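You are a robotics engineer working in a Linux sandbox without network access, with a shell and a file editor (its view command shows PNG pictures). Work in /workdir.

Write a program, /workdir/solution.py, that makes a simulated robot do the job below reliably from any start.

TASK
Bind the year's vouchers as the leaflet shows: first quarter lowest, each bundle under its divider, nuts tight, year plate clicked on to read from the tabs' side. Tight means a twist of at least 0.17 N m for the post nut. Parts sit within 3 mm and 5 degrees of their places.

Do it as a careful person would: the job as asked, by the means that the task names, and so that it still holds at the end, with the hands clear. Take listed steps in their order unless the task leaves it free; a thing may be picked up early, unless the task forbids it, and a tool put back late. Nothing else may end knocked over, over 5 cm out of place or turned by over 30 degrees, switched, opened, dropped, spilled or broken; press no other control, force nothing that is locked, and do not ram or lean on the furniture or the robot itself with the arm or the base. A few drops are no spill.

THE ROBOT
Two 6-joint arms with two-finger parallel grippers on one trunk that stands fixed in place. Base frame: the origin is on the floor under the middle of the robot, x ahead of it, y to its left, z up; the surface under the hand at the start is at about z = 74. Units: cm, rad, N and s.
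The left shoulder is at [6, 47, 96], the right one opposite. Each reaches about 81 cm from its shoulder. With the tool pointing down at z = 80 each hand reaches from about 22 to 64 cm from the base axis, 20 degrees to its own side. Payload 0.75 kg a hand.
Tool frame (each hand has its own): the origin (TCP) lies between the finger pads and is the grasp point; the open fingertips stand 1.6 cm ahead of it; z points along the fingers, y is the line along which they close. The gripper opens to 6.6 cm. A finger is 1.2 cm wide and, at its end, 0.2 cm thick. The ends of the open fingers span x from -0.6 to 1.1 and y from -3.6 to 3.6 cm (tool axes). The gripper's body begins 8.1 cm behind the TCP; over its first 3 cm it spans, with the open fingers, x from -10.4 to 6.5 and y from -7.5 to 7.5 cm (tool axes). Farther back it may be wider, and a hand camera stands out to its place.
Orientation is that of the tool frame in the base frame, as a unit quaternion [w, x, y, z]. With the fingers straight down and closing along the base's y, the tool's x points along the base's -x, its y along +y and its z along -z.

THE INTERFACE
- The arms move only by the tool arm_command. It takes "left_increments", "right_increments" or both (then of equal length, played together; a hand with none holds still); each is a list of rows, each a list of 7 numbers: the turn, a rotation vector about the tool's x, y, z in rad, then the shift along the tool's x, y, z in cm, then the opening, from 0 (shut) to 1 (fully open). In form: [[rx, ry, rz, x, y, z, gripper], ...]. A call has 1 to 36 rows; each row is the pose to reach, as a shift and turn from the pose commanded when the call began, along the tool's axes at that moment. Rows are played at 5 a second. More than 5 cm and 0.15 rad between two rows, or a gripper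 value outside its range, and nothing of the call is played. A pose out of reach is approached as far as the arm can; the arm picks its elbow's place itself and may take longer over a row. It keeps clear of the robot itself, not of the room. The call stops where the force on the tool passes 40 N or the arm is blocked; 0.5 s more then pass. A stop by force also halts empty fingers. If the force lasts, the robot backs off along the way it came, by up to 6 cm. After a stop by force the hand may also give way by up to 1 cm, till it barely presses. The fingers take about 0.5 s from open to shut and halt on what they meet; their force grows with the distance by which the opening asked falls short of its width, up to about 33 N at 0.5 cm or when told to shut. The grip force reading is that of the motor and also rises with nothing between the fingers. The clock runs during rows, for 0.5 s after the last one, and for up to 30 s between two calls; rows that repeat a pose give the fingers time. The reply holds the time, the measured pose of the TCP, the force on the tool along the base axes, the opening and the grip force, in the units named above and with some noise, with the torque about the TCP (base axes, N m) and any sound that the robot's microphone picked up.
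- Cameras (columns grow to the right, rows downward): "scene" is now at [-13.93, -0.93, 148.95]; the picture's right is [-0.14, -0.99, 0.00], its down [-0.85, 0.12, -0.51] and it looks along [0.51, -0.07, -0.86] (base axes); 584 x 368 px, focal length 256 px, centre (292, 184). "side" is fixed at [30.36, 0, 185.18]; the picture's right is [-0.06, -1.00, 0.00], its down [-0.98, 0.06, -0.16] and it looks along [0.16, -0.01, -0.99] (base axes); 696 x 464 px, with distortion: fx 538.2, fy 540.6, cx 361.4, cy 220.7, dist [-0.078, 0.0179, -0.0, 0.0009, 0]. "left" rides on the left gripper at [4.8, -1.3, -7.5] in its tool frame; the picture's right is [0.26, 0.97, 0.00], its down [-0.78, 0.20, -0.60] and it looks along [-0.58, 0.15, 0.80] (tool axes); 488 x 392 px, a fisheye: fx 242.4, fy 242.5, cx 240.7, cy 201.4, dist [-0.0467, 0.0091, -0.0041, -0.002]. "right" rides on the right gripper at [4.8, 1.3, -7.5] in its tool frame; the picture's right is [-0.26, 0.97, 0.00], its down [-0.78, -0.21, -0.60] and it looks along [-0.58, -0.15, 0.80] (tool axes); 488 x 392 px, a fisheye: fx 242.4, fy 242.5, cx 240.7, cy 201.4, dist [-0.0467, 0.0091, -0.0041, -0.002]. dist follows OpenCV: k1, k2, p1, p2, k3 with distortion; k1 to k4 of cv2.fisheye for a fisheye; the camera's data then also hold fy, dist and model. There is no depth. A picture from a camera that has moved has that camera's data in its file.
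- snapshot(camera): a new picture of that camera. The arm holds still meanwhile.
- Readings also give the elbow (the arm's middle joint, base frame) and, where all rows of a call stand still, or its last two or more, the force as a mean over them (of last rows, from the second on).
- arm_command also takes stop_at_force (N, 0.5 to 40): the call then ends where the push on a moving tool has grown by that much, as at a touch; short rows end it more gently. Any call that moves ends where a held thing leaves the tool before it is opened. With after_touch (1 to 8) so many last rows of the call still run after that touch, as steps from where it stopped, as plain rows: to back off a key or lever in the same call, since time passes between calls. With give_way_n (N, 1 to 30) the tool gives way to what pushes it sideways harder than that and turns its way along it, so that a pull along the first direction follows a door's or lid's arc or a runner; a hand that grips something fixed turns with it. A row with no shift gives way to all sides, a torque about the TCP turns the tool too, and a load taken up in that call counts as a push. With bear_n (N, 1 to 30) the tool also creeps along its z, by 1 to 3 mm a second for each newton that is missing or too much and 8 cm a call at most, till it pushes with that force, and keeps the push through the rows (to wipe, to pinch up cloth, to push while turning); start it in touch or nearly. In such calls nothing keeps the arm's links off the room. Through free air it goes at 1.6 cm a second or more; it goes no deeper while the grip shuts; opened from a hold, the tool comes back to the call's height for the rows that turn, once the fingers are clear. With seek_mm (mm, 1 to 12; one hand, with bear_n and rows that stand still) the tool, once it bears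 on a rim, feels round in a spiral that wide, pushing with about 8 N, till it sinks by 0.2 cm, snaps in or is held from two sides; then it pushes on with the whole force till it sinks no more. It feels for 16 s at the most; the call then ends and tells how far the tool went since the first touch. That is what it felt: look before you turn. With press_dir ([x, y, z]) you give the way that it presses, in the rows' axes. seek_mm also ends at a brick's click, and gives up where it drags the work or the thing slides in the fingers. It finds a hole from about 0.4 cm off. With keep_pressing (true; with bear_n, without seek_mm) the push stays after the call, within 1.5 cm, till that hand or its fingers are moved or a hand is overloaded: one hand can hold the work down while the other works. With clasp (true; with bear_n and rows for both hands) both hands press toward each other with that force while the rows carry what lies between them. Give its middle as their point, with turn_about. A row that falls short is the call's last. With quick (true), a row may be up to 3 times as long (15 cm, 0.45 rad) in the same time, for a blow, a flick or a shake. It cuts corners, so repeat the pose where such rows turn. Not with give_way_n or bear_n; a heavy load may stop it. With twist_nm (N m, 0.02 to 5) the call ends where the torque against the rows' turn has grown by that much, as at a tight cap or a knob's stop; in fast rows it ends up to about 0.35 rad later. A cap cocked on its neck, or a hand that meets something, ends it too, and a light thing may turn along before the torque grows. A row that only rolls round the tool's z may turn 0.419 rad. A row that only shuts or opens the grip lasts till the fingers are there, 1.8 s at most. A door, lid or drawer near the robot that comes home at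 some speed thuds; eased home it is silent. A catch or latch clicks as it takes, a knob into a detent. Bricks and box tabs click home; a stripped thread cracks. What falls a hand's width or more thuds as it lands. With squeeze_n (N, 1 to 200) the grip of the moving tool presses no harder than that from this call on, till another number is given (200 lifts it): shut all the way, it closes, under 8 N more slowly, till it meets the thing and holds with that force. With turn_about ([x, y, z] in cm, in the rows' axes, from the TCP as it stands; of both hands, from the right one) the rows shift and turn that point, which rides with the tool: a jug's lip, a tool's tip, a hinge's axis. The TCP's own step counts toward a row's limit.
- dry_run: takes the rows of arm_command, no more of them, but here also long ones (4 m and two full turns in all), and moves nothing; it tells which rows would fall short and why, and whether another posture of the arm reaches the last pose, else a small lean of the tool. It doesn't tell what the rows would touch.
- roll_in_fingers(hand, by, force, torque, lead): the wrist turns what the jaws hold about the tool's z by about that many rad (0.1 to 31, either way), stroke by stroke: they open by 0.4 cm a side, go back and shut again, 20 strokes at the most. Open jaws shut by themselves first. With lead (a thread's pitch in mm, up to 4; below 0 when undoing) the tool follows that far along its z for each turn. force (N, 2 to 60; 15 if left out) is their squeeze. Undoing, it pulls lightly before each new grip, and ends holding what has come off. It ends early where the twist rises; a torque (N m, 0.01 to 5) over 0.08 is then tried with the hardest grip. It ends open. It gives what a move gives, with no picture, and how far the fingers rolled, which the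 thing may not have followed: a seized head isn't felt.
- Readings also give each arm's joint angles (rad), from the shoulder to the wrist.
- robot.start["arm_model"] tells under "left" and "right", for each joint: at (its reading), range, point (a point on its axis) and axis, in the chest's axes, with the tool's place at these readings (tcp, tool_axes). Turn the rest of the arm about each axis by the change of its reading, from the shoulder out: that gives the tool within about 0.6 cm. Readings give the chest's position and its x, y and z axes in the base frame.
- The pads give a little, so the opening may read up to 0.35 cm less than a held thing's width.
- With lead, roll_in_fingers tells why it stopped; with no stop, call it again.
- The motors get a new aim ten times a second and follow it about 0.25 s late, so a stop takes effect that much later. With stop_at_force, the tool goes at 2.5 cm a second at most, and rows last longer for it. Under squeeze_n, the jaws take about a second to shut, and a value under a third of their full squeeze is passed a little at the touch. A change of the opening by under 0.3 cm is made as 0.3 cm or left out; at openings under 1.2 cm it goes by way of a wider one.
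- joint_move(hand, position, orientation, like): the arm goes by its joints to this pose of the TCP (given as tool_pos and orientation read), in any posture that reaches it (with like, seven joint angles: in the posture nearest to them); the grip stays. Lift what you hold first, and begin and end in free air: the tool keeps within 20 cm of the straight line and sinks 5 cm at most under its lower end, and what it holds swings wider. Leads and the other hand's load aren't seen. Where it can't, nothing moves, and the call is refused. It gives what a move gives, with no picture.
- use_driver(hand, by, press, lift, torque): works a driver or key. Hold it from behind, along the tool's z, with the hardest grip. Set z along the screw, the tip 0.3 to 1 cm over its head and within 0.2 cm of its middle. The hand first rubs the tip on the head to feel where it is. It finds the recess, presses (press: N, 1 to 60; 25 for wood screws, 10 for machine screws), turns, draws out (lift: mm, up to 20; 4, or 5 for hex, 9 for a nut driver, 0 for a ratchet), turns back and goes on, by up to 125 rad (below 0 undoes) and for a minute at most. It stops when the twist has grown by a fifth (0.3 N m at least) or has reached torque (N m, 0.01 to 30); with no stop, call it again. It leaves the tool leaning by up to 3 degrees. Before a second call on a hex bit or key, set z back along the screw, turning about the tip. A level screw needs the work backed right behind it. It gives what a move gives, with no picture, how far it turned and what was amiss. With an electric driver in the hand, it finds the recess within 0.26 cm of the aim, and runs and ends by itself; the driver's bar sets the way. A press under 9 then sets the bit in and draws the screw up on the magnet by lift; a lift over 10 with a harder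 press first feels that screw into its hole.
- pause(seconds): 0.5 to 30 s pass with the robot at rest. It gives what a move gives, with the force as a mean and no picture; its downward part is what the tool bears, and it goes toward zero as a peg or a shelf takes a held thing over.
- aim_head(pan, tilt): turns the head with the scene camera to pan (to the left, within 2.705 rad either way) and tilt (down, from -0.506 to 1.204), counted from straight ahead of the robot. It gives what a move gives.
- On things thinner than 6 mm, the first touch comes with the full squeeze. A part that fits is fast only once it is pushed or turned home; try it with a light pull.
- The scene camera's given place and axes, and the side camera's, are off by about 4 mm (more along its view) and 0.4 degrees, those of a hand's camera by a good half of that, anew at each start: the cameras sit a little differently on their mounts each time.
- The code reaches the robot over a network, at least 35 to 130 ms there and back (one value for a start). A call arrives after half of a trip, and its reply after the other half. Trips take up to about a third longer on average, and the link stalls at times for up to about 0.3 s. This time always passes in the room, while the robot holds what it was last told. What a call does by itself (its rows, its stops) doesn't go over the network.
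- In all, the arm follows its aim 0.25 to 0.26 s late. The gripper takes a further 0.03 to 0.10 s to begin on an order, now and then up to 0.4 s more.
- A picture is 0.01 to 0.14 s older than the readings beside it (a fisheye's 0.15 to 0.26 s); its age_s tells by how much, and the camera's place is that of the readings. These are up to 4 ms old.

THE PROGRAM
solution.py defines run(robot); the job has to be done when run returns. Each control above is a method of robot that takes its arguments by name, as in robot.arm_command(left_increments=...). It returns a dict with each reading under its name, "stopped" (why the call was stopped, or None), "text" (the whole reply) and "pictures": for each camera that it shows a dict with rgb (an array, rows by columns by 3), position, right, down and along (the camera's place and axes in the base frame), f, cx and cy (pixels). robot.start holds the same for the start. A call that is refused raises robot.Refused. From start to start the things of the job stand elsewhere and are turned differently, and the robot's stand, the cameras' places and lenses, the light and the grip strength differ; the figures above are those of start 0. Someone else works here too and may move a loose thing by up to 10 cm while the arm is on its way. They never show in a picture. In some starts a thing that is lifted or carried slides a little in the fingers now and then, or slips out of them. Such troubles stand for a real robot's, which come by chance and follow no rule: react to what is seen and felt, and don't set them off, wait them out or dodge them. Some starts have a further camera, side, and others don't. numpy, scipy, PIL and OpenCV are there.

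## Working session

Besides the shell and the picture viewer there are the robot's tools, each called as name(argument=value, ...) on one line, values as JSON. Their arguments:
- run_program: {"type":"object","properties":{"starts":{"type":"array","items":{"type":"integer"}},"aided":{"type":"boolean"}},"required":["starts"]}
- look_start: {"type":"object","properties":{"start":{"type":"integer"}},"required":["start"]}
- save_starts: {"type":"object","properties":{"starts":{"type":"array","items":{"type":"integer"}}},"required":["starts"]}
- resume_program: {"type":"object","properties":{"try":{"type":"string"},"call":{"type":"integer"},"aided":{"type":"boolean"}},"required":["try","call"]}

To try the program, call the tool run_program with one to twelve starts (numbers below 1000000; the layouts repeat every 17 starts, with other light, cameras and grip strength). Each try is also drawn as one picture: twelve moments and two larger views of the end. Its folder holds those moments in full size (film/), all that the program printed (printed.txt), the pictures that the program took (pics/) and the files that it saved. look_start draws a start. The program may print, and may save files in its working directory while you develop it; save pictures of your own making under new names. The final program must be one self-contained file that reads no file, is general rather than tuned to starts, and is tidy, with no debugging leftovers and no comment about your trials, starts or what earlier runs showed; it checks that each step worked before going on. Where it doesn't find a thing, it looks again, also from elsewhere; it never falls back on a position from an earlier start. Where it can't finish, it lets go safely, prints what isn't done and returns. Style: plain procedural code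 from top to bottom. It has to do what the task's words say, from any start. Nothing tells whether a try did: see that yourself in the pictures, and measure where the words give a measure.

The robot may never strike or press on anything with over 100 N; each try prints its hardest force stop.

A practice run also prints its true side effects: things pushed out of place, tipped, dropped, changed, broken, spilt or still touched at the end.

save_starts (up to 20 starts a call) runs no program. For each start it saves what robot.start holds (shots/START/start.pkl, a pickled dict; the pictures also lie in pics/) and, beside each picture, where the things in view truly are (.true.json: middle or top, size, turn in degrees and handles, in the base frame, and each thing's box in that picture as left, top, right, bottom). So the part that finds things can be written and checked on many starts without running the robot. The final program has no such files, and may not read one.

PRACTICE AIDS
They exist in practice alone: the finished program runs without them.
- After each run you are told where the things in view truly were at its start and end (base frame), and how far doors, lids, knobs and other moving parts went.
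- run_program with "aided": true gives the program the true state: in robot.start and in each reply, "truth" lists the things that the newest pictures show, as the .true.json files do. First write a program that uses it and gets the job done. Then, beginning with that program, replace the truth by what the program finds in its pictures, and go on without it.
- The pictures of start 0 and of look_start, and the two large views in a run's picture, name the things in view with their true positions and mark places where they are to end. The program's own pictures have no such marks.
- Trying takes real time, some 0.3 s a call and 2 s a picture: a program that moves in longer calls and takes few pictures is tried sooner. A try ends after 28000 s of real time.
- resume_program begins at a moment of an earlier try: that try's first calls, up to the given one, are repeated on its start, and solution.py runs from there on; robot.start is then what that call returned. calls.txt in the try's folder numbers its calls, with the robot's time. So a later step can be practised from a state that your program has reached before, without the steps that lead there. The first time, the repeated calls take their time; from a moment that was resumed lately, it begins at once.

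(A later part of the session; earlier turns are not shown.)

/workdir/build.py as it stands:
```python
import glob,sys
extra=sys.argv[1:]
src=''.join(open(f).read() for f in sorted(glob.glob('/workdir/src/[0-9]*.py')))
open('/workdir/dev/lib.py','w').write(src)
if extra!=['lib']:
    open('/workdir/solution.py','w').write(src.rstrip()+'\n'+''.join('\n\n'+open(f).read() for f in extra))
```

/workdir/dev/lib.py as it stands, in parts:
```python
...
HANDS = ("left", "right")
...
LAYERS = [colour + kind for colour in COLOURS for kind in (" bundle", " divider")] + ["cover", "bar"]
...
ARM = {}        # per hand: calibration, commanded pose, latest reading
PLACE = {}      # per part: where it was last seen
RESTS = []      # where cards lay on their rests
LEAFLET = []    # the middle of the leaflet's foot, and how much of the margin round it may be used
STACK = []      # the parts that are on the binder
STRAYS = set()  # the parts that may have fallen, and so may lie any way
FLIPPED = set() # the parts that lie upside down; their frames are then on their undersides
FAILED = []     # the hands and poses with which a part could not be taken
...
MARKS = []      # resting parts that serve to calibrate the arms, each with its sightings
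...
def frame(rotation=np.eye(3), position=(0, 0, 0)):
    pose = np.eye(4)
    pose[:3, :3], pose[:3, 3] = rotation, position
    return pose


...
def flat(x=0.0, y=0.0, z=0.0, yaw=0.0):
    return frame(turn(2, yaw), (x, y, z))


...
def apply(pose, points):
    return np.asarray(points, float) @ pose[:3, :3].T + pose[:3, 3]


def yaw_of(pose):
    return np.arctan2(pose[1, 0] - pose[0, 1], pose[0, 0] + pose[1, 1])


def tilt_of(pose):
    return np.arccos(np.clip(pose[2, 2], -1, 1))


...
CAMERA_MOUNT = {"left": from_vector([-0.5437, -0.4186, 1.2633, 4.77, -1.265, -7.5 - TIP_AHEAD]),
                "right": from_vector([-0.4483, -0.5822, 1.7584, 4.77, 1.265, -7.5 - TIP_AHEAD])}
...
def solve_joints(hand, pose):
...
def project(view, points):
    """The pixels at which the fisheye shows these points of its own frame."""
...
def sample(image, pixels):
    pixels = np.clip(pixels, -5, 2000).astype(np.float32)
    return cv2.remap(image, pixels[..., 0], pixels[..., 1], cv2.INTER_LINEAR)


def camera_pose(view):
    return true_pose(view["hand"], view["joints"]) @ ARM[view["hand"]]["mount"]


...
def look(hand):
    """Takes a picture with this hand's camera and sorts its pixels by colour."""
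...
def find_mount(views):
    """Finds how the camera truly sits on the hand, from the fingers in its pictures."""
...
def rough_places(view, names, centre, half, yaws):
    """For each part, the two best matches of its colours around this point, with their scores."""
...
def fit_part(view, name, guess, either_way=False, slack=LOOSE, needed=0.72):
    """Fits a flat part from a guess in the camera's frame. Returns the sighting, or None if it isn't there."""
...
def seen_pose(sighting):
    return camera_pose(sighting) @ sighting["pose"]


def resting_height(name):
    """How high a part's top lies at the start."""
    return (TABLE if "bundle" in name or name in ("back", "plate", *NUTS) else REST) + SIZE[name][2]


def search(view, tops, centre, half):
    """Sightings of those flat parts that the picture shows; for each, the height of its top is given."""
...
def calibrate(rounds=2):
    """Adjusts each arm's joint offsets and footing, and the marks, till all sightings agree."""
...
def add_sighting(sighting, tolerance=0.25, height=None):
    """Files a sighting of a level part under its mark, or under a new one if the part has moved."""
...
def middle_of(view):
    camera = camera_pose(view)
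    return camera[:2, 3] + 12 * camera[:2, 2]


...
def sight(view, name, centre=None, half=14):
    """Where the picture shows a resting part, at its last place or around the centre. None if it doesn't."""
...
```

run_program(starts=[500,501,502,503,504,505], aided=false)

```text
start 500: the program ran to its end; ended at 1696 s after 838 calls; force stops 0; side effects: none; picture: runs/040_start500/film.png
truly, at the start (base frame, cm): binder back middle [37.5, -3.2, 78.1], turned 69.0 degrees; red voucher bundle middle [35.4, -37.4, 74.5], turned -153.0 degrees; first quarter divider middle [45.1, 28.3, 75.3], turned 165.0 degrees; yellow voucher bundle middle [58.6, 3.4, 74.7], turned 163.0 degrees; second quarter divider middle [64.9, 19.2, 75.3], turned 169.0 degrees; green voucher bundle middle [55.7, -16.7, 74.5], turned -179.0 degrees; third quarter divider middle [42.5, 18.5, 75.3], turned 165.0 degrees; blue voucher bundle middle [43.3, -25.0, 74.6], turned -8.0 degrees; fourth quarter divider middle [47.7, 38.2, 75.3], turned 165.0 degrees; binder cover middle [66.7, 28.5, 75.6], turned 169.0 degrees; clamp bar middle [68.0, 35.6, 75.4], turned 169.0 degrees; post nut middle [27.8, -5.2, 74.6], turned -117.0 degrees; post nut middle [55.8, -28.3, 74.6], turned -10.0 degrees; year plate middle [60.3, -9.5, 74.4], turned 79.0 degrees; long card rest middle [45.0, 27.8, 74.6], turned -105.0 degrees
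truly, at the end (base frame, cm): binder back middle [29.6, -1.2, 78.1], turned 88.0 degrees; red voucher bundle middle [29.6, -1.2, 75.0], turned 88.0 degrees; first quarter divider middle [30.1, -1.2, 75.7], turned 88.0 degrees; yellow voucher bundle middle [29.6, -1.2, 76.5], turned 89.0 degrees; second quarter divider middle [30.2, -1.3, 77.2], turned 89.0 degrees; green voucher bundle middle [29.6, -1.2, 77.8], turned 89.0 degrees; third quarter divider middle [30.2, -1.2, 78.4], turned 88.0 degrees; blue voucher bundle middle [29.6, -1.2, 79.2], turned 88.0 degrees; fourth quarter divider middle [30.2, -1.2, 79.9], turned 88.0 degrees; binder cover middle [29.6, -1.2, 80.5], turned 89.0 degrees; clamp bar middle [27.8, -1.2, 80.6], turned 88.0 degrees; post nut middle [27.7, -4.6, 81.6], turned 10.0 degrees; post nut middle [27.9, 2.4, 81.5], turned -177.0 degrees; year plate middle [30.9, -1.2, 80.9], turned 88.0 degrees; long card rest middle [45.0, 27.8, 74.6], turned -105.0 degrees
All layers and both nuts are on, and the plate has snapped on.
The first nut took a twist of 0.27 N m.
The second nut took a twist of 0.27 N m.

start 501: the program ran to its end; ended at 1564 s after 780 calls; force stops 0; side effects: none; picture: runs/040_start501/film.png
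truly, at the start (base frame, cm): binder back middle [33.0, 8.8, 78.1], turned 22.0 degrees; red voucher bundle middle [37.8, -35.3, 74.5], turned 57.0 degrees; first quarter divider middle [40.5, 35.0, 75.3], turned -166.0 degrees; yellow voucher bundle middle [60.3, 4.0, 74.7], turned 33.0 degrees; second quarter divider middle [64.6, 19.4, 75.3], turned 172.0 degrees; green voucher bundle middle [57.2, -16.0, 74.5], turned 12.0 degrees; third quarter divider middle [42.9, 25.1, 75.3], turned -166.0 degrees; blue voucher bundle middle [39.5, -1.4, 74.6], turned -180.0 degrees; fourth quarter divider middle [38.1, 44.9, 75.3], turned -166.0 degrees; binder cover middle [65.9, 28.8, 75.6], turned 172.0 degrees; clamp bar middle [66.8, 35.9, 75.4], turned 172.0 degrees; post nut middle [38.1, -10.4, 74.6], turned -142.0 degrees; post nut middle [49.9, -26.6, 74.6], turned 106.0 degrees; year plate middle [53.9, -38.0, 74.4], turned 113.0 degrees; long card rest middle [40.6, 34.5, 74.6], turned -76.0 degrees
truly, at the end (base frame, cm): binder back middle [26.1, -1.5, 78.1], turned 88.0 degrees; red voucher bundle middle [26.1, -1.5, 75.0], turned 87.0 degrees; first quarter divider middle [26.6, -1.4, 75.7], turned 88.0 degrees; yellow voucher bundle middle [26.1, -1.5, 76.5], turned 87.0 degrees; second quarter divider middle [26.6, -1.5, 77.3], turned 87.0 degrees; green voucher bundle middle [26.1, -1.5, 77.8], turned 87.0 degrees; third quarter divider middle [26.6, -1.4, 78.4], turned 88.0 degrees; blue voucher bundle middle [26.2, -1.5, 79.2], turned 88.0 degrees; fourth quarter divider middle [26.7, -1.5, 79.9], turned 88.0 degrees; binder cover middle [26.2, -1.5, 80.5], turned 88.0 degrees; clamp bar middle [24.3, -1.5, 80.7], turned 88.0 degrees; post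 nut middle [24.1, -4.9, 81.6], turned 95.0 degrees; post nut middle [24.5, 2.1, 81.6], turned -3.0 degrees; year plate middle [27.5, -1.5, 80.9], turned 88.0 degrees; long card rest middle [40.6, 34.5, 74.6], turned -76.0 degrees
All layers and both nuts are on, and the plate has snapped on.
The first nut took a twist of 0.24 N m.
The second nut took a twist of 0.27 N m.

start 502: the program ran to its end; ended at 394 s after 169 calls; force stops 0; side effects: none; picture: runs/040_start502/film.png
truly, at the start (base frame, cm): binder back middle [42.2, -10.1, 78.1], turned 169.0 degrees; red voucher bundle middle [45.6, -44.3, 74.5], turned -3.0 degrees; first quarter divider middle [45.6, 14.0, 75.3], turned 168.0 degrees; yellow voucher bundle middle [59.9, -18.0, 74.7], turned 1.0 degrees; second quarter divider middle [64.6, 7.4, 75.3], turned -179.0 degrees; green voucher bundle middle [62.4, -45.6, 74.5], turned -166.0 degrees; third quarter divider middle [43.4, 4.0, 75.3], turned 168.0 degrees; blue voucher bundle middle [42.5, -32.2, 74.6], turned -1.0 degrees; fourth quarter divider middle [47.7, 23.9, 75.3], turned 168.0 degrees; binder cover middle [64.4, 16.8, 75.6], turned -179.0 degrees; clamp bar middle [64.3, 24.0, 75.4], turned -179.0 degrees; post nut middle [77.0, -45.7, 74.6], turned 158.0 degrees; post nut middle [57.0, -26.0, 74.6], turned -161.0 degrees; year plate middle [66.6, -55.8, 74.4], turned -160.0 degrees; long card rest middle [45.4, 13.4, 74.6], turned -102.0 degrees
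truly, at the end (base frame, cm): binder back middle [42.2, -10.1, 78.1], turned 169.0 degrees; red voucher bundle middle [45.6, -44.3, 74.5], turned -3.0 degrees; first quarter divider middle [45.6, 14.0, 75.3], turned 168.0 degrees; yellow voucher bundle middle [59.9, -18.0, 74.7], turned 1.0 degrees; second quarter divider middle [64.6, 7.4, 75.3], turned -179.0 degrees; green voucher bundle middle [62.4, -45.6, 74.5], turned -166.0 degrees; third quarter divider middle [43.4, 4.0, 75.3], turned 168.0 degrees; blue voucher bundle middle [42.5, -32.2, 74.6], turned -1.0 degrees; fourth quarter divider middle [47.7, 23.9, 75.3], turned 168.0 degrees; binder cover middle [64.4, 16.8, 75.6], turned -179.0 degrees; clamp bar middle [64.3, 24.0, 75.4], turned -179.0 degrees; post nut middle [77.0, -45.7, 74.6], turned 158.0 degrees; post nut middle [57.0, -26.0, 74.6], turned -161.0 degrees; year plate middle [66.6, -55.8, 74.4], turned -160.0 degrees; long card rest middle [45.4, 13.4, 74.6], turned -102.0 degrees
Stopped: the blue divider is nowhere to be seen. Not done: red bundle, red divider, yellow bundle, yellow divider, green bundle, green divider, blue bundle, blue divider, cover, bar, first nut, second nut, plate.

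start 503: the program ran to its end; ended at 1794 s after 890 calls; force stops 0; side effects: none; picture: runs/040_start503/film.png
truly, at the start (base frame, cm): binder back middle [41.7, 14.1, 78.1], turned -15.0 degrees; red voucher bundle middle [28.5, -15.8, 74.5], turned 30.0 degrees; first quarter divider middle [37.8, 37.2, 75.3], turned 172.0 degrees; yellow voucher bundle middle [56.3, 27.8, 74.7], turned -177.0 degrees; second quarter divider middle [71.1, 40.0, 75.3], turned -148.0 degrees; green voucher bundle middle [60.5, -3.2, 74.5], turned -153.0 degrees; third quarter divider middle [36.4, 27.1, 75.3], turned 172.0 degrees; blue voucher bundle middle [58.5, 12.2, 74.6], turned 49.0 degrees; fourth quarter divider middle [39.3, 47.3, 75.3], turned 172.0 degrees; binder cover middle [66.1, 48.0, 75.6], turned -148.0 degrees; clamp bar middle [62.3, 54.1, 75.4], turned -148.0 degrees; post nut middle [43.0, -5.9, 74.6], turned -67.0 degrees; post nut middle [50.3, -20.1, 74.6], turned -20.0 degrees; year plate middle [44.6, -0.3, 74.4], turned -25.0 degrees; long card rest middle [37.8, 36.7, 74.6], turned -98.0 degrees
truly, at the end (base frame, cm): binder back middle [28.0, 1.2, 78.1], turned 87.0 degrees; red voucher bundle middle [28.1, 1.2, 75.0], turned 87.0 degrees; first quarter divider middle [28.5, 1.2, 75.7], turned 87.0 degrees; yellow voucher bundle middle [27.9, 1.3, 76.5], turned 87.0 degrees; second quarter divider middle [28.5, 1.1, 77.2], turned 86.0 degrees; green voucher bundle middle [28.0, 1.2, 77.8], turned 86.0 degrees; third quarter divider middle [28.5, 1.3, 78.4], turned 87.0 degrees; blue voucher bundle middle [28.0, 1.3, 79.2], turned 87.0 degrees; fourth quarter divider middle [28.5, 1.3, 79.9], turned 87.0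 degrees; binder cover middle [28.0, 1.2, 80.5], turned 87.0 degrees; clamp bar middle [26.2, 1.3, 80.7], turned -93.0 degrees; post nut middle [26.0, -2.2, 81.6], turned 150.0 degrees; post nut middle [26.4, 4.8, 81.5], turned 167.0 degrees; year plate middle [29.3, 1.1, 80.9], turned 88.0 degrees; long card rest middle [37.8, 36.7, 74.6], turned -98.0 degrees; short card rest middle [67.7, 45.5, 74.6], turned -58.0 degrees
Setback with the back: the left arm was stopped: stopped in row 15 (left hand): the held thing left the tool; the commanded pose is now the measured one.
All layers and both nuts are on, and the plate has snapped on.
The first nut took a twist of 0.27 N m.
The second nut took a twist of 0.27 N m.

start 504: the program ran to its end; ended at 1540 s after 788 calls; force stops 0; side effects: none; picture: runs/040_start504/film.png
truly, at the start (base frame, cm): binder back middle [37.6, -2.1, 78.1], turned 103.0 degrees; red voucher bundle middle [42.5, -45.1, 74.5], turned 1.0 degrees; first quarter divider middle [40.5, 25.2, 75.3], turned -177.0 degrees; yellow voucher bundle middle [66.5, -25.0, 74.7], turned 169.0 degrees; second quarter divider middle [68.6, 17.5, 75.3], turned 175.0 degrees; green voucher bundle middle [56.7, -1.7, 74.5], turned 172.0 degrees; third quarter divider middle [40.9, 15.0, 75.3], turned -177.0 degrees; blue voucher bundle middle [38.5, -16.9, 74.6], turned -6.0 degrees; fourth quarter divider middle [40.0, 35.4, 75.3], turned -177.0 degrees; binder cover middle [69.4, 26.9, 75.6], turned 175.0 degrees; clamp bar middle [70.0, 34.1, 75.4], turned 175.0 degrees; post nut middle [65.1, -39.2, 74.6], turned 97.0 degrees; post nut middle [39.7, -32.0, 74.6], turned 34.0 degrees; year plate middle [55.5, -13.6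, 74.4], turned 120.0 degrees; long card rest middle [40.5, 24.7, 74.6], turned -87.0 degrees
truly, at the end (base frame, cm): binder back middle [29.2, -1.8, 78.1], turned 84.0 degrees; red voucher bundle middle [29.2, -1.9, 75.0], turned 84.0 degrees; first quarter divider middle [29.8, -1.9, 75.7], turned 84.0 degrees; yellow voucher bundle middle [29.2, -1.9, 76.5], turned 85.0 degrees; second quarter divider middle [29.8, -1.8, 77.3], turned 85.0 degrees; green voucher bundle middle [29.2, -1.8, 77.8], turned 85.0 degrees; third quarter divider middle [29.7, -1.8, 78.4], turned 85.0 degrees; blue voucher bundle middle [29.2, -1.9, 79.2], turned 85.0 degrees; fourth quarter divider middle [29.8, -1.8, 79.9], turned 85.0 degrees; binder cover middle [29.3, -1.8, 80.5], turned 84.0 degrees; clamp bar middle [27.5, -1.6, 80.7], turned 85.0 degrees; post nut middle [27.8, 1.8, 81.5], turned -19.0 degrees; post nut middle [27.1, -5.2, 81.6], turned -85.0 degrees; year plate middle [30.6, -1.9, 80.9], turned 83.0 degrees; long card rest middle [40.5, 24.7, 74.6], turned -87.0 degrees
Setback with the back: the right arm was stopped: stopped in row 5 (right hand): the held thing left the tool; the commanded pose is now the measured one.
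All layers and both nuts are on, and the plate has snapped on.
The first nut took a twist of 0.27 N m.
The second nut took a twist of 0.27 N m.

start 505: the program ran to its end; ended at 1651 s after 790 calls; force stops 0; side effects: none; picture: runs/040_start505/film.png
truly, at the start (base frame, cm): binder back middle [44.1, 18.7, 78.1], turned 8.0 degrees; red voucher bundle middle [32.1, -12.9, 74.5], turned 86.0 degrees; first quarter divider middle [42.8, 41.6, 75.3], turned 174.0 degrees; yellow voucher bundle middle [46.6, 1.2, 74.7], turned 15.0 degrees; second quarter divider middle [64.2, 36.9, 75.3], turned -179.0 degrees; green voucher bundle middle [65.3, 7.6, 74.5], turned -131.0 degrees; third quarter divider middle [41.7, 31.5, 75.3], turned 174.0 degrees; blue voucher bundle middle [44.7, -12.2, 74.6], turned 9.0 degrees; fourth quarter divider middle [44.0, 51.7, 75.3], turned 174.0 degrees; binder cover middle [64.0, 46.4, 75.6], turned -179.0 degrees; clamp bar middle [63.8, 53.6, 75.4], turned -179.0 degrees; post nut middle [67.5, -27.8, 74.6], turned 51.0 degrees; post nut middle [51.1, -27.0, 74.6], turned -47.0 degrees; year plate middle [64.0, -11.5, 74.4], turned -138.0 degrees; long card rest middle [42.8, 41.1, 74.6], turned -96.0 degrees; short card rest middle [64.0, 43.4, 74.6], turned -89.0 degrees
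truly, at the end (base frame, cm): binder back middle [28.6, 5.2, 78.1], turned 87.0 degrees; red voucher bundle middle [28.7, 5.2, 75.0], turned 87.0 degrees; first quarter divider middle [29.2, 5.3, 75.7], turned 88.0 degrees; yellow voucher bundle middle [28.7, 5.2, 76.5], turned 87.0 degrees; second quarter divider middle [29.2, 5.2, 77.2], turned 87.0 degrees; green voucher bundle middle [28.7, 5.2, 77.8], turned 87.0 degrees; third quarter divider middle [29.1, 5.2, 78.4], turned 88.0 degrees; blue voucher bundle middle [28.7, 5.2, 79.2], turned 87.0 degrees; fourth quarter divider middle [29.1, 5.2, 79.9], turned 88.0 degrees; binder cover middle [28.6, 5.2, 80.5], turned 88.0 degrees; clamp bar middle [26.9, 5.3, 80.6], turned 87.0 degrees; post nut middle [26.7, 1.8, 81.6], turned -68.0 degrees; post nut middle [27.0, 8.8, 81.5], turned 100.0 degrees; year plate middle [29.9, 5.2, 80.9], turned 88.0 degrees; long card rest middle [42.8, 41.1, 74.6], turned -96.0 degrees; short card rest middle [64.0, 43.4, 74.6], turned -89.0 degrees
All layers and both nuts are on, and the plate has snapped on.
The first nut took a twist of 0.27 N m.
The second nut took a twist of 0.27 N m.
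```

```bash
cd /workdir/runs; for d in 040*; do echo "== $d $(tail -1 $d/calls.txt)"; cat $d/printed.txt | cut -c1-200; done
```

```text
== 040_start500 838 1695.9 s arm_command
All layers and both nuts are on, and the plate has snapped on.
The first nut took a twist of 0.27 N m.
The second nut took a twist of 0.27 N m.
== 040_start501 780 1563.8 s arm_command
All layers and both nuts are on, and the plate has snapped on.
The first nut took a twist of 0.24 N m.
The second nut took a twist of 0.27 N m.
== 040_start502 169 394.2 s arm_command
Stopped: the blue divider is nowhere to be seen. Not done: red bundle, red divider, yellow bundle, yellow divider, green bundle, green divider, blue bundle, blue divider, cover, bar, first nut, second
== 040_start503 890 1794.1 s arm_command
Setback with the back: the left arm was stopped: stopped in row 15 (left hand): the held thing left the tool; the commanded pose is now the measured one.
All layers and both nuts are on, and the plate has snapped on.
The first nut took a twist of 0.27 N m.
The second nut took a twist of 0.27 N m.
== 040_start504 788 1540.3 s arm_command
Setback with the back: the right arm was stopped: stopped in row 5 (right hand): the held thing left the tool; the commanded pose is now the measured one.
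All layers and both nuts are on, and the plate has snapped on.
The first nut took a twist of 0.27 N m.
The second nut took a twist of 0.27 N m.
== 040_start505 790 1651.2 s arm_command
All layers and both nuts are on, and the plate has snapped on.
The first nut took a twist of 0.27 N m.
The second nut took a twist of 0.27 N m.
```

```bash
cd /workdir/runs/040_start502; ls; ls pics | head -80; cat calls.txt | head -60
```

```text
calls.txt
film
film.png
pics
printed.txt
solution.py
000_left.json
000_left.png
000_right.json
000_right.png
000_scene.json
000_scene.png
000_side.json
000_side.png
008_scene.json
008_scene.png
010_left.json
010_left.png
013_left.json
013_left.png
015_left.json
015_left.png
018_left.json
018_left.png
020_left.json
020_left.png
023_left.json
023_left.png
025_left.json
025_left.png
029_right.json
029_right.png
032_right.json
032_right.png
034_right.json
034_right.png
037_right.json
037_right.png
039_right.json
039_right.png
042_right.json
042_right.png
044_right.json
044_right.png
048_right.json
048_right.png
052_right.json
052_right.png
058_left.json
058_left.png
064_right.json
064_right.png
067_right.json
067_right.png
073_left.json
073_left.png
078_right.json
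078_right.png
082_right.json
082_right.png
085_right.json
085_right.png
089_right.json
089_right.png
094_left.json
094_left.png
099_right.json
099_right.png
104_left.json
104_left.png
109_right.json
109_right.png
112_right.json
112_right.png
117_left.json
117_left.png
122_right.json
122_right.png
127_left.json
127_left.png
131_right.json
131_right.png
136_left.json
136_left.png
141_right.json
141_right.png
1 0.8 s joint_move
2 8.3 s arm_command
3 9.1 s joint_move
4 14.7 s arm_command
5 15.8 s aim_head
6 15.9 s snapshot
7 17.8 s arm_command
8 17.9 s snapshot
9 21.1 s arm_command
10 21.1 s snapshot
11 25.3 s arm_command
12 25.4 s snapshot
13 29.6 s arm_command
14 29.6 s snapshot
15 33.0 s arm_command
16 33.1 s snapshot
17 37.1 s arm_command
18 37.1 s snapshot
19 39.9 s arm_command
20 40.0 s snapshot
21 52.3 s arm_command
22 54.3 s arm_command
23 54.3 s snapshot
24 57.5 s arm_command
25 57.6 s snapshot
26 62.0 s arm_command
27 62.0 s snapshot
28 66.2 s arm_command
29 66.3 s snapshot
30 69.7 s arm_command
31 69.7 s snapshot
32 73.7 s arm_command
33 73.7 s snapshot
34 76.5 s arm_command
35 76.6 s snapshot
36 81.9 s arm_command
37 85.3 s arm_command
38 85.3 s snapshot
39 86.5 s arm_command
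40 88.3 s arm_command
41 88.3 s snapshot
42 95.2 s arm_command
43 96.4 s arm_command
44 102.1 s arm_command
45 102.2 s snapshot
46 108.1 s arm_command
47 109.2 s arm_command
48 115.2 s arm_command
49 115.2 s snapshot
50 116.8 s arm_command
51 118.8 s arm_command
52 118.8 s snapshot
53 124.9 s arm_command
54 126.0 s arm_command
55 131.6 s arm_command
56 131.6 s snapshot
57 137.8 s arm_command
58 138.9 s arm_command
59 145.5 s arm_command
60 145.5 s snapshot
```

View /workdir/runs/040_start502/film.png

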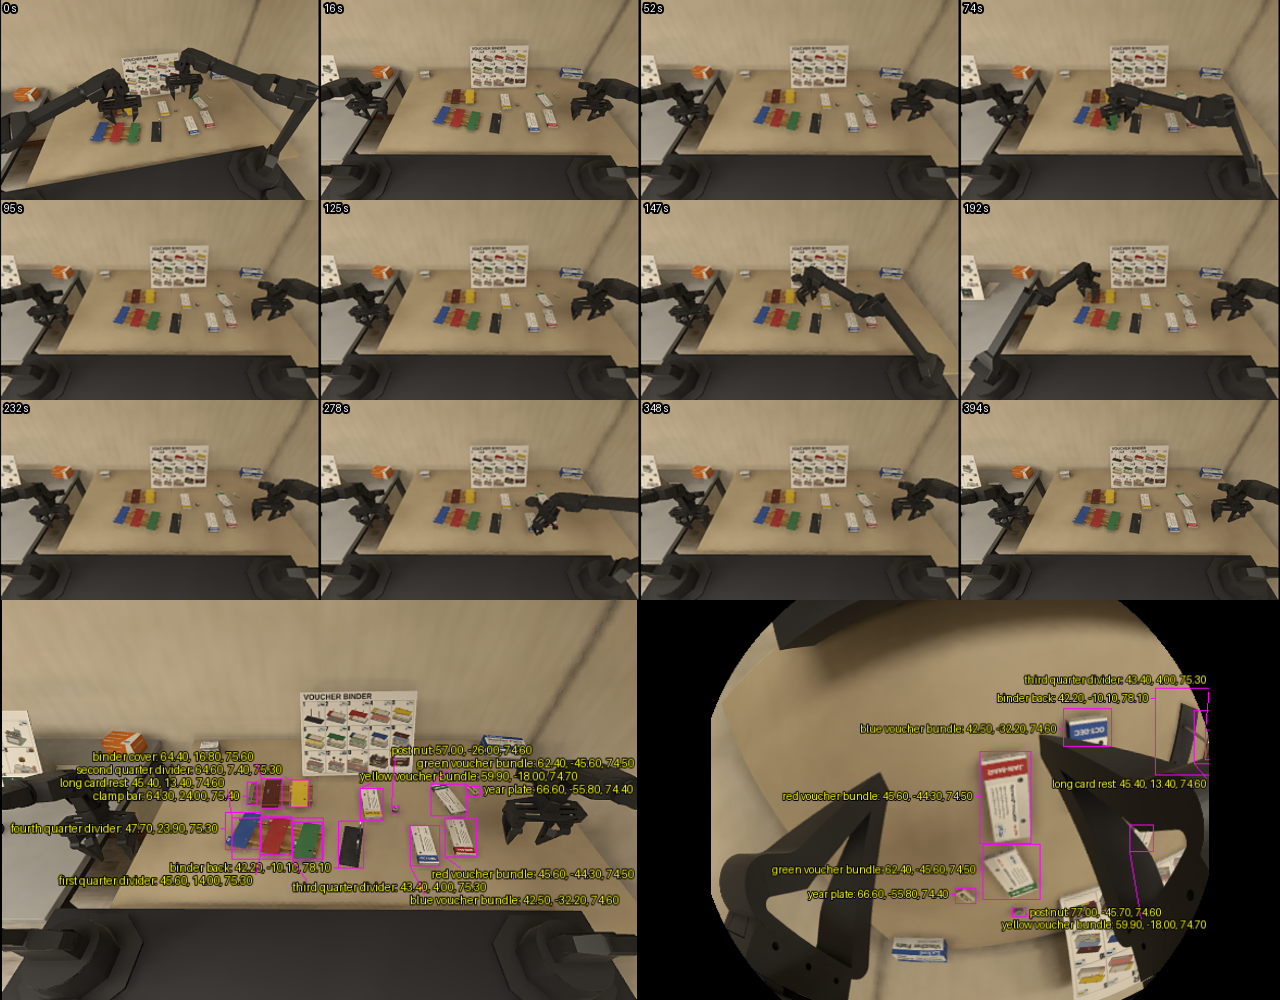

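```bash
cd /workdir/runs/040_start502/pics; ls *_left.png | tr '\n' ' '; python3 - <<'EOF'
import cv2,glob,numpy as np
fs=sorted(glob.glob('*_left.png'))[1:10]
im=[cv2.imread(f) for f in fs]
for f,i in zip(fs,im): cv2.putText(i,f[:3],(5,20),0,0.6,(0,255,255),2)
cv2.imwrite('/workdir/pics/a.png',np.vstack([np.hstack(im[i:i+3]) for i in (0,3,6)]))
EOF
cat 010_left.json; cat /workdir/dev/rp.py; cat /workdir/dev/r2.py | head -40
```

```text
000_left.png 010_left.png 013_left.png 015_left.png 018_left.png 020_left.png 023_left.png 025_left.png 058_left.png 073_left.png 094_left.png 104_left.png 117_left.png 127_left.png 136_left.png 145_left.png 154_left.png 163_left.png 172_left.png 181_left.png 190_left.png 198_left.png {"position": [30.68, 45.9, 102.26], "right": [-0.2639, 0.9645, -0.0066], "down": [0.7744, 0.2159, 0.5948], "along": [0.5751, 0.1518, -0.8039], "f": 242.4, "cx": 240.7, "cy": 201.4, "fy": 242.5, "dist": [-0.0467, 0.0091, -0.0041, -0.002], "model": "fisheye", "age_s": 0.176}from t1 import *
import glob
def loadlog(pat):
    d=sorted(glob.glob('/workdir/runs/'+pat))[-1]
    return pickle.load(open(d+'/log.pkl','rb'))
class Rep:
    def snapshot(s,camera): return {'pictures':{camera:s.p}}
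def at(L,n):
    e=next(e for e in L if e['n']==n and 'pic' in e)
    a,p,s,*x=pickle.loads(e['state']);STRAYS.clear();FLIPPED.clear()
    if len(x)>3: STRAYS.update(x[0]);FLIPPED.update(x[1]);RESTS[:]=x[2];LEAFLET[:]=(list(x[3])+[0.])[:3]
    ARM.update(a);PLACE.clear();PLACE.update(p);STACK[:]=s
    R=Rep();R.p=dict(e['pic']);R.p['rgb']=cv2.imdecode(R.p['rgb'],1);lib.ROBOT=R
    v=look(e['args']['camera']);v['truth']={NAME.get(t['name'],t['name']):t for t in e['reply'].get('truth',[])};v['n']=n
    return v
def pics(L): return [(e['n'],e['where'][-4:-1]) for e in L if 'pic' in e]
def show(v,sc=1): 
    im=np.ascontiguousarray((255*(v['rgb']/255)**.7).astype(np.uint8)[::-1,::-1]);im=cv2.resize(im,None,fx=sc,fy=sc,interpolation=cv2.INTER_AREA if sc<1 else cv2.INTER_CUBIC)
    cv2.putText(im,str(v['n']),(3,14),0,.5,(255,255,0),1);return im
from r1 import *
for s in range(17):
    setup(s);t0=time.time();LEAFLET[:]=(list(LEAFLET)+[0.])[:3]
    RESTS[:]=[r for r in RESTS if apart(levelled(r,0),levelled(PLACE['bar'],0))[0]>1]
    pl=binder_places();goal=pl[0][0];out=[]
    def d(x): return '%s l%.2f o%.1f'%(x[0][0],np.arccos(-x[1][2,2]),x[1][0,3])
    for n in ['back']+LAYERS+list(NUTS)+['plate']:
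        suits=(lambda h,g:can_place(h,g,goal)) if n=='back' else (lambda h,g:can_mount(n,h,g))
        for k in range(4):
            o=pickups(n,PLACE[n]);o2=[x for x in o if suits(*x[:2])]
            if o2:
                if np.arccos(-o2[0][1][2,2])>.46: out.append(n+':'+d(o2[0]))
                break
            st=next(((x,g) for x in o[:3] if (g:=staging_place(n,x[0],x[1],suits)) is not None),None)
            if st: out.append(n+':stage '+d(st[0])+'>%.0f,%.0f'%tuple(st[1][:2,3]));PLACE[n]=st[1];continue
            dr=drags(n,suits)
            if not dr: out.append(n+':STUCK');break
            out.append(n+':drag %s %.1f'%(dr[0][0][0],norm(dr[0][3][:2,3])));PLACE[n]=dr[0][3]@PLACE[n]
        else: out.append(n+':LOOP')
        if n=="back": PLACE[n]=goal
        else: STACK.append(n)
    print(s,goal[:2,3],round(yaw_of(goal),2),pl[0][1],'%.0fs|'%(time.time()-t0),' | '.join(out).replace(' bundle','B').replace(' divider','D'))
```

View /workdir/pics/a.png

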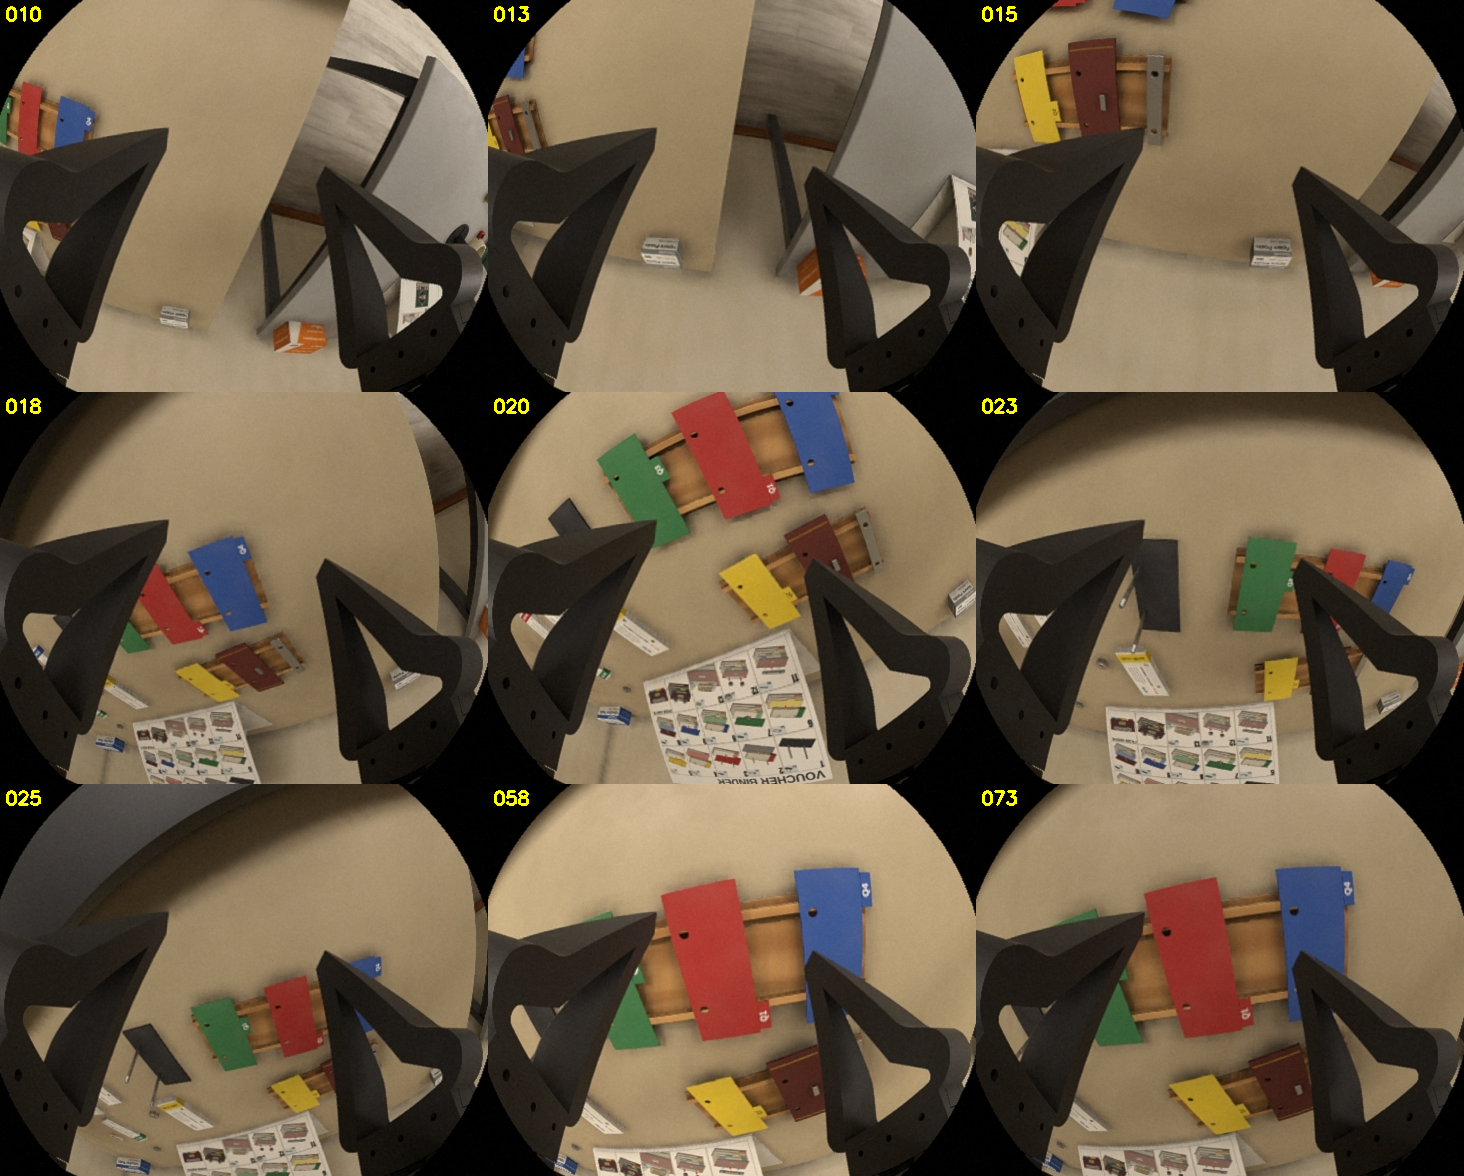

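```bash
cd /workdir; python3 build.py lib; cd dev; cat > o1.py <<'EOF'
import sys,glob,json,cv2,numpy as np
import lib
from lib import *
lib.note=lambda *a:None
np.set_printoptions(precision=2,suppress=True,linewidth=200)
class Rep:
    def snapshot(s,camera): return {'pictures':{camera:s.p}}
R=Rep();lib.ROBOT=R
def reset():
    for r in (PLACE,RESTS,LEAFLET,STACK,STRAYS,FLIPPED,FAILED,MARKS): r.clear()
    for h in HANDS: ARM[h]={"errors":np.zeros(12),"mount":CAMERA_MOUNT[h],"opening":1.0,"table colours":[],'gap':6.59}
def load(f):
    h='left' if 'left' in f.split('/')[-1] else 'right'
    p=json.load(open(f[:-4]+'.json'));p['rgb']=cv2.imread(f)[...,::-1].copy()
    cam=frame(np.transpose([p['right'],p['down'],p['along']]),p['position']);cam[:3,:3]=Rotation.from_matrix(cam[:3,:3]).as_matrix()
    ARM[h]['joints']=solve_joints(h,cam@inv(CAMERA_MOUNT[h]));R.p=p
    v=look(h);v['f']=f.split('/')[-1];return v
def short(T): return np.r_[T[:3,3],np.degrees([yaw_of(T),tilt_of(T)])]
if __name__=='__main__':
    reset();d='/workdir/runs/040_start502/pics/'
    tops={name:resting_height(name) for name in ['back']+LAYERS[:-1]}
    for h in HANDS:
        fs=sorted(glob.glob(d+'*_%s.png'%h))[1:8];views=[load(f) for f in fs]
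        print(h,np.array(ARM[h]['table colours']).round(2).tolist())
        find_mount(views)
        for v in views:
            s=search(v,tops,middle_of(v),22);print(v['f'],{n:round(x['found'],2) for n,x in s.items()})
            for n,x in s.items(): add_sighting(x,6,tops[n])
            calibrate(4)
        calibrate(6);print(ARM[h]['errors'])
    for m in MARKS: print(m['name'],short(m['pose']),len(m['sightings']))
    for f in sorted(glob.glob(d+'*_left.png'))[8:14]:
        v=load(f);n='blue divider';cam=camera_pose(v);g=flat(47.7-0.1,23.9-.5,75.4,np.radians(168))
        px=project(v,apply(inv(cam)@g,[[0,0,0],[4,0,0]]))
        print(v['f'],px.round().tolist(),'tones',sample(v['tones'],px[None])[0].round(2).tolist(),[(round(s,2),short(p)) for s,p in rough_places(v,[n],(*middle_of(v),75.4),18,np.radians(np.arange(0,360,10)))[n]])
        s=fit_part(v,n,inv(cam)@g,True);print('   ',s and (s['found'],s['seen'],s['colour'],short(seen_pose(s))),lib.DBG, None if (p:=sight(v,n,middle_of(v),18)) is None else short(p))
EOF
python3 o1.py
```

```text
left [[4.980000019073486, 0.12999999523162842, -0.25], [4.869999885559082, 0.14000000059604645, -0.25999999046325684], [4.849999904632568, 0.14000000059604645, -0.2800000011920929], [4.920000076293945, 0.12999999523162842, -0.25], [4.630000114440918, 0.15000000596046448, -0.27000001072883606], [4.829999923706055, 0.14000000059604645, -0.27000001072883606], [4.760000228881836, 0.14000000059604645, -0.25999999046325684]]
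010_left.png {'back': np.float64(0.76)}
013_left.png {}
015_left.png {}
018_left.png {}
020_left.png {}
023_left.png {}
025_left.png {}
[-0.   -0.04 -0.04  0.03 -0.08  0.    0.   -0.01 -0.    0.   -0.    0.94]
right [[4.900000095367432, 0.14000000059604645, -0.28999999165534973], [4.769999980926514, 0.1599999964237213, -0.30000001192092896], [4.940000057220459, 0.14000000059604645, -0.28999999165534973], [4.920000076293945, 0.14000000059604645, -0.2800000011920929], [4.989999771118164, 0.14000000059604645, -0.2800000011920929], [4.920000076293945, 0.12999999523162842, -0.2800000011920929], [4.820000171661377, 0.14000000059604645, -0.2800000011920929]]
029_right.png {'red bundle': np.float64(0.99), 'green bundle': np.float64(0.99), 'blue bundle': np.float64(0.99)}
032_right.png {}
034_right.png {'yellow bundle': np.float64(1.0), 'green bundle': np.float64(1.0)}
037_right.png {'red bundle': np.float64(1.0), 'yellow bundle': np.float64(1.0), 'blue bundle': np.float64(1.0)}
039_right.png {'back': np.float64(1.0), 'yellow bundle': np.float64(1.0), 'yellow divider': np.float64(1.0), 'cover': np.float64(0.79)}
042_right.png {'green divider': np.float64(0.9)}
044_right.png {'back': np.float64(0.99), 'green divider': np.float64(0.88), 'blue bundle': np.float64(1.0)}
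[ 0.   -0.   -0.01  0.   -0.01  0.06 -0.    0.    0.   -0.    0.   -0.07]
back [32.77 64.94 74.39 95.62  0.  ] 1
red bundle [ 45.83 -44.24  75.07  -3.2    0.  ] 2
green bundle [  62.62  -45.5    75.02 -165.64    0.  ] 2
blue bundle [ 42.68 -32.16  75.28  -0.68   0.  ] 3
yellow bundle [ 60.18 -17.89  75.42   0.93   0.  ] 3
back [ 42.42  -9.98  74.41 168.92   0.  ] 2
yellow divider [  64.89    7.08   75.39 -179.36    0.  ] 1
cover [  64.71   17.04   75.61 -179.23    0.  ] 1
green divider [ 43.44   3.6   75.4  167.43   0.  ] 2
058_left.png [[341.0, 97.0], [336.0, 57.0]] tones [[-0.4099999964237213, -0.3799999952316284, 0.6800000071525574], [0.019999999552965164, -0.019999999552965164, 0.019999999552965164]] [(0.79, array([ 53.35,  22.9 ,  75.4 , 180.  ,   0.  ])), (0.67, array([ 49.19,  24.36,  75.4 , -20.  ,   0.  ]))]
    None [np.float32(2.0), np.float32(3.5241608e-16)] None
073_left.png [[335.0, 96.0], [330.0, 55.0]] tones [[-0.41999998688697815, -0.3799999952316284, 0.6899999976158142], [0.009999999776482582, -0.009999999776482582, 0.019999999552965164]] [(0.76, array([ 53.35,  22.7 ,  75.4 , 180.  ,   0.  ])), (0.68, array([49.02, 22.7 , 75.4 ,  0.  ,  0.  ]))]
    None [np.float32(0.12959744), np.float32(3.1581573e-16)] None
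094_left.png [[334.0, 96.0], [329.0, 55.0]] tones [[-0.4300000071525574, -0.3799999952316284, 0.6899999976158142], [0.019999999552965164, -0.009999999776482582, 0.029999999329447746]] [(0.75, array([ 53.34,  22.79,  75.4 , 180.  ,   0.  ])), (0.68, array([48.67, 22.79, 75.4 ,  0.  ,  0.  ]))]
    None [np.float32(0.8589499), np.float32(3.6682638e-16)] None
104_left.png [[277.0, -5.0], [274.0, -40.0]] tones [[0.0, 0.0, 0.0], [0.0, 0.0, 0.0]] [(0.93, array([ 53.86,  22.81,  75.4 , -10.  ,   0.  ])), (0.57, array([  58.27,   24.74,   75.4 , -100.  ,    0.  ]))]
    None [np.float32(2.0), np.float32(1.3396029e-17)] None
117_left.png [[389.0, 192.0], [386.0, 167.0]] tones [[-0.05999999865889549, -0.009999999776482582, -0.009999999776482582], [0.019999999552965164, -0.009999999776482582, 0.0]] [(0.04, array([46.66, 28.55, 75.4 ,  0.  ,  0.  ])), (0.04, array([45.73, 23.3 , 75.4 , 50.  ,  0.  ]))]
    None [np.float32(3.888695e-17), np.float32(5.3592605e-22)] None
127_left.png [[191.0, 142.0], [189.0, 102.0]] tones [[-0.3700000047683716, -0.3499999940395355, 0.6700000166893005], [0.019999999552965164, -0.009999999776482582, 0.019999999552965164]] [(0.95, array([ 53.48,  21.35,  75.4 , -20.  ,   0.  ])), (0.94, array([ 59.6 ,  17.71,  75.4 , 160.  ,   0.  ]))]
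    None [np.float32(1.9999986), np.float32(0.001753081)] None
```

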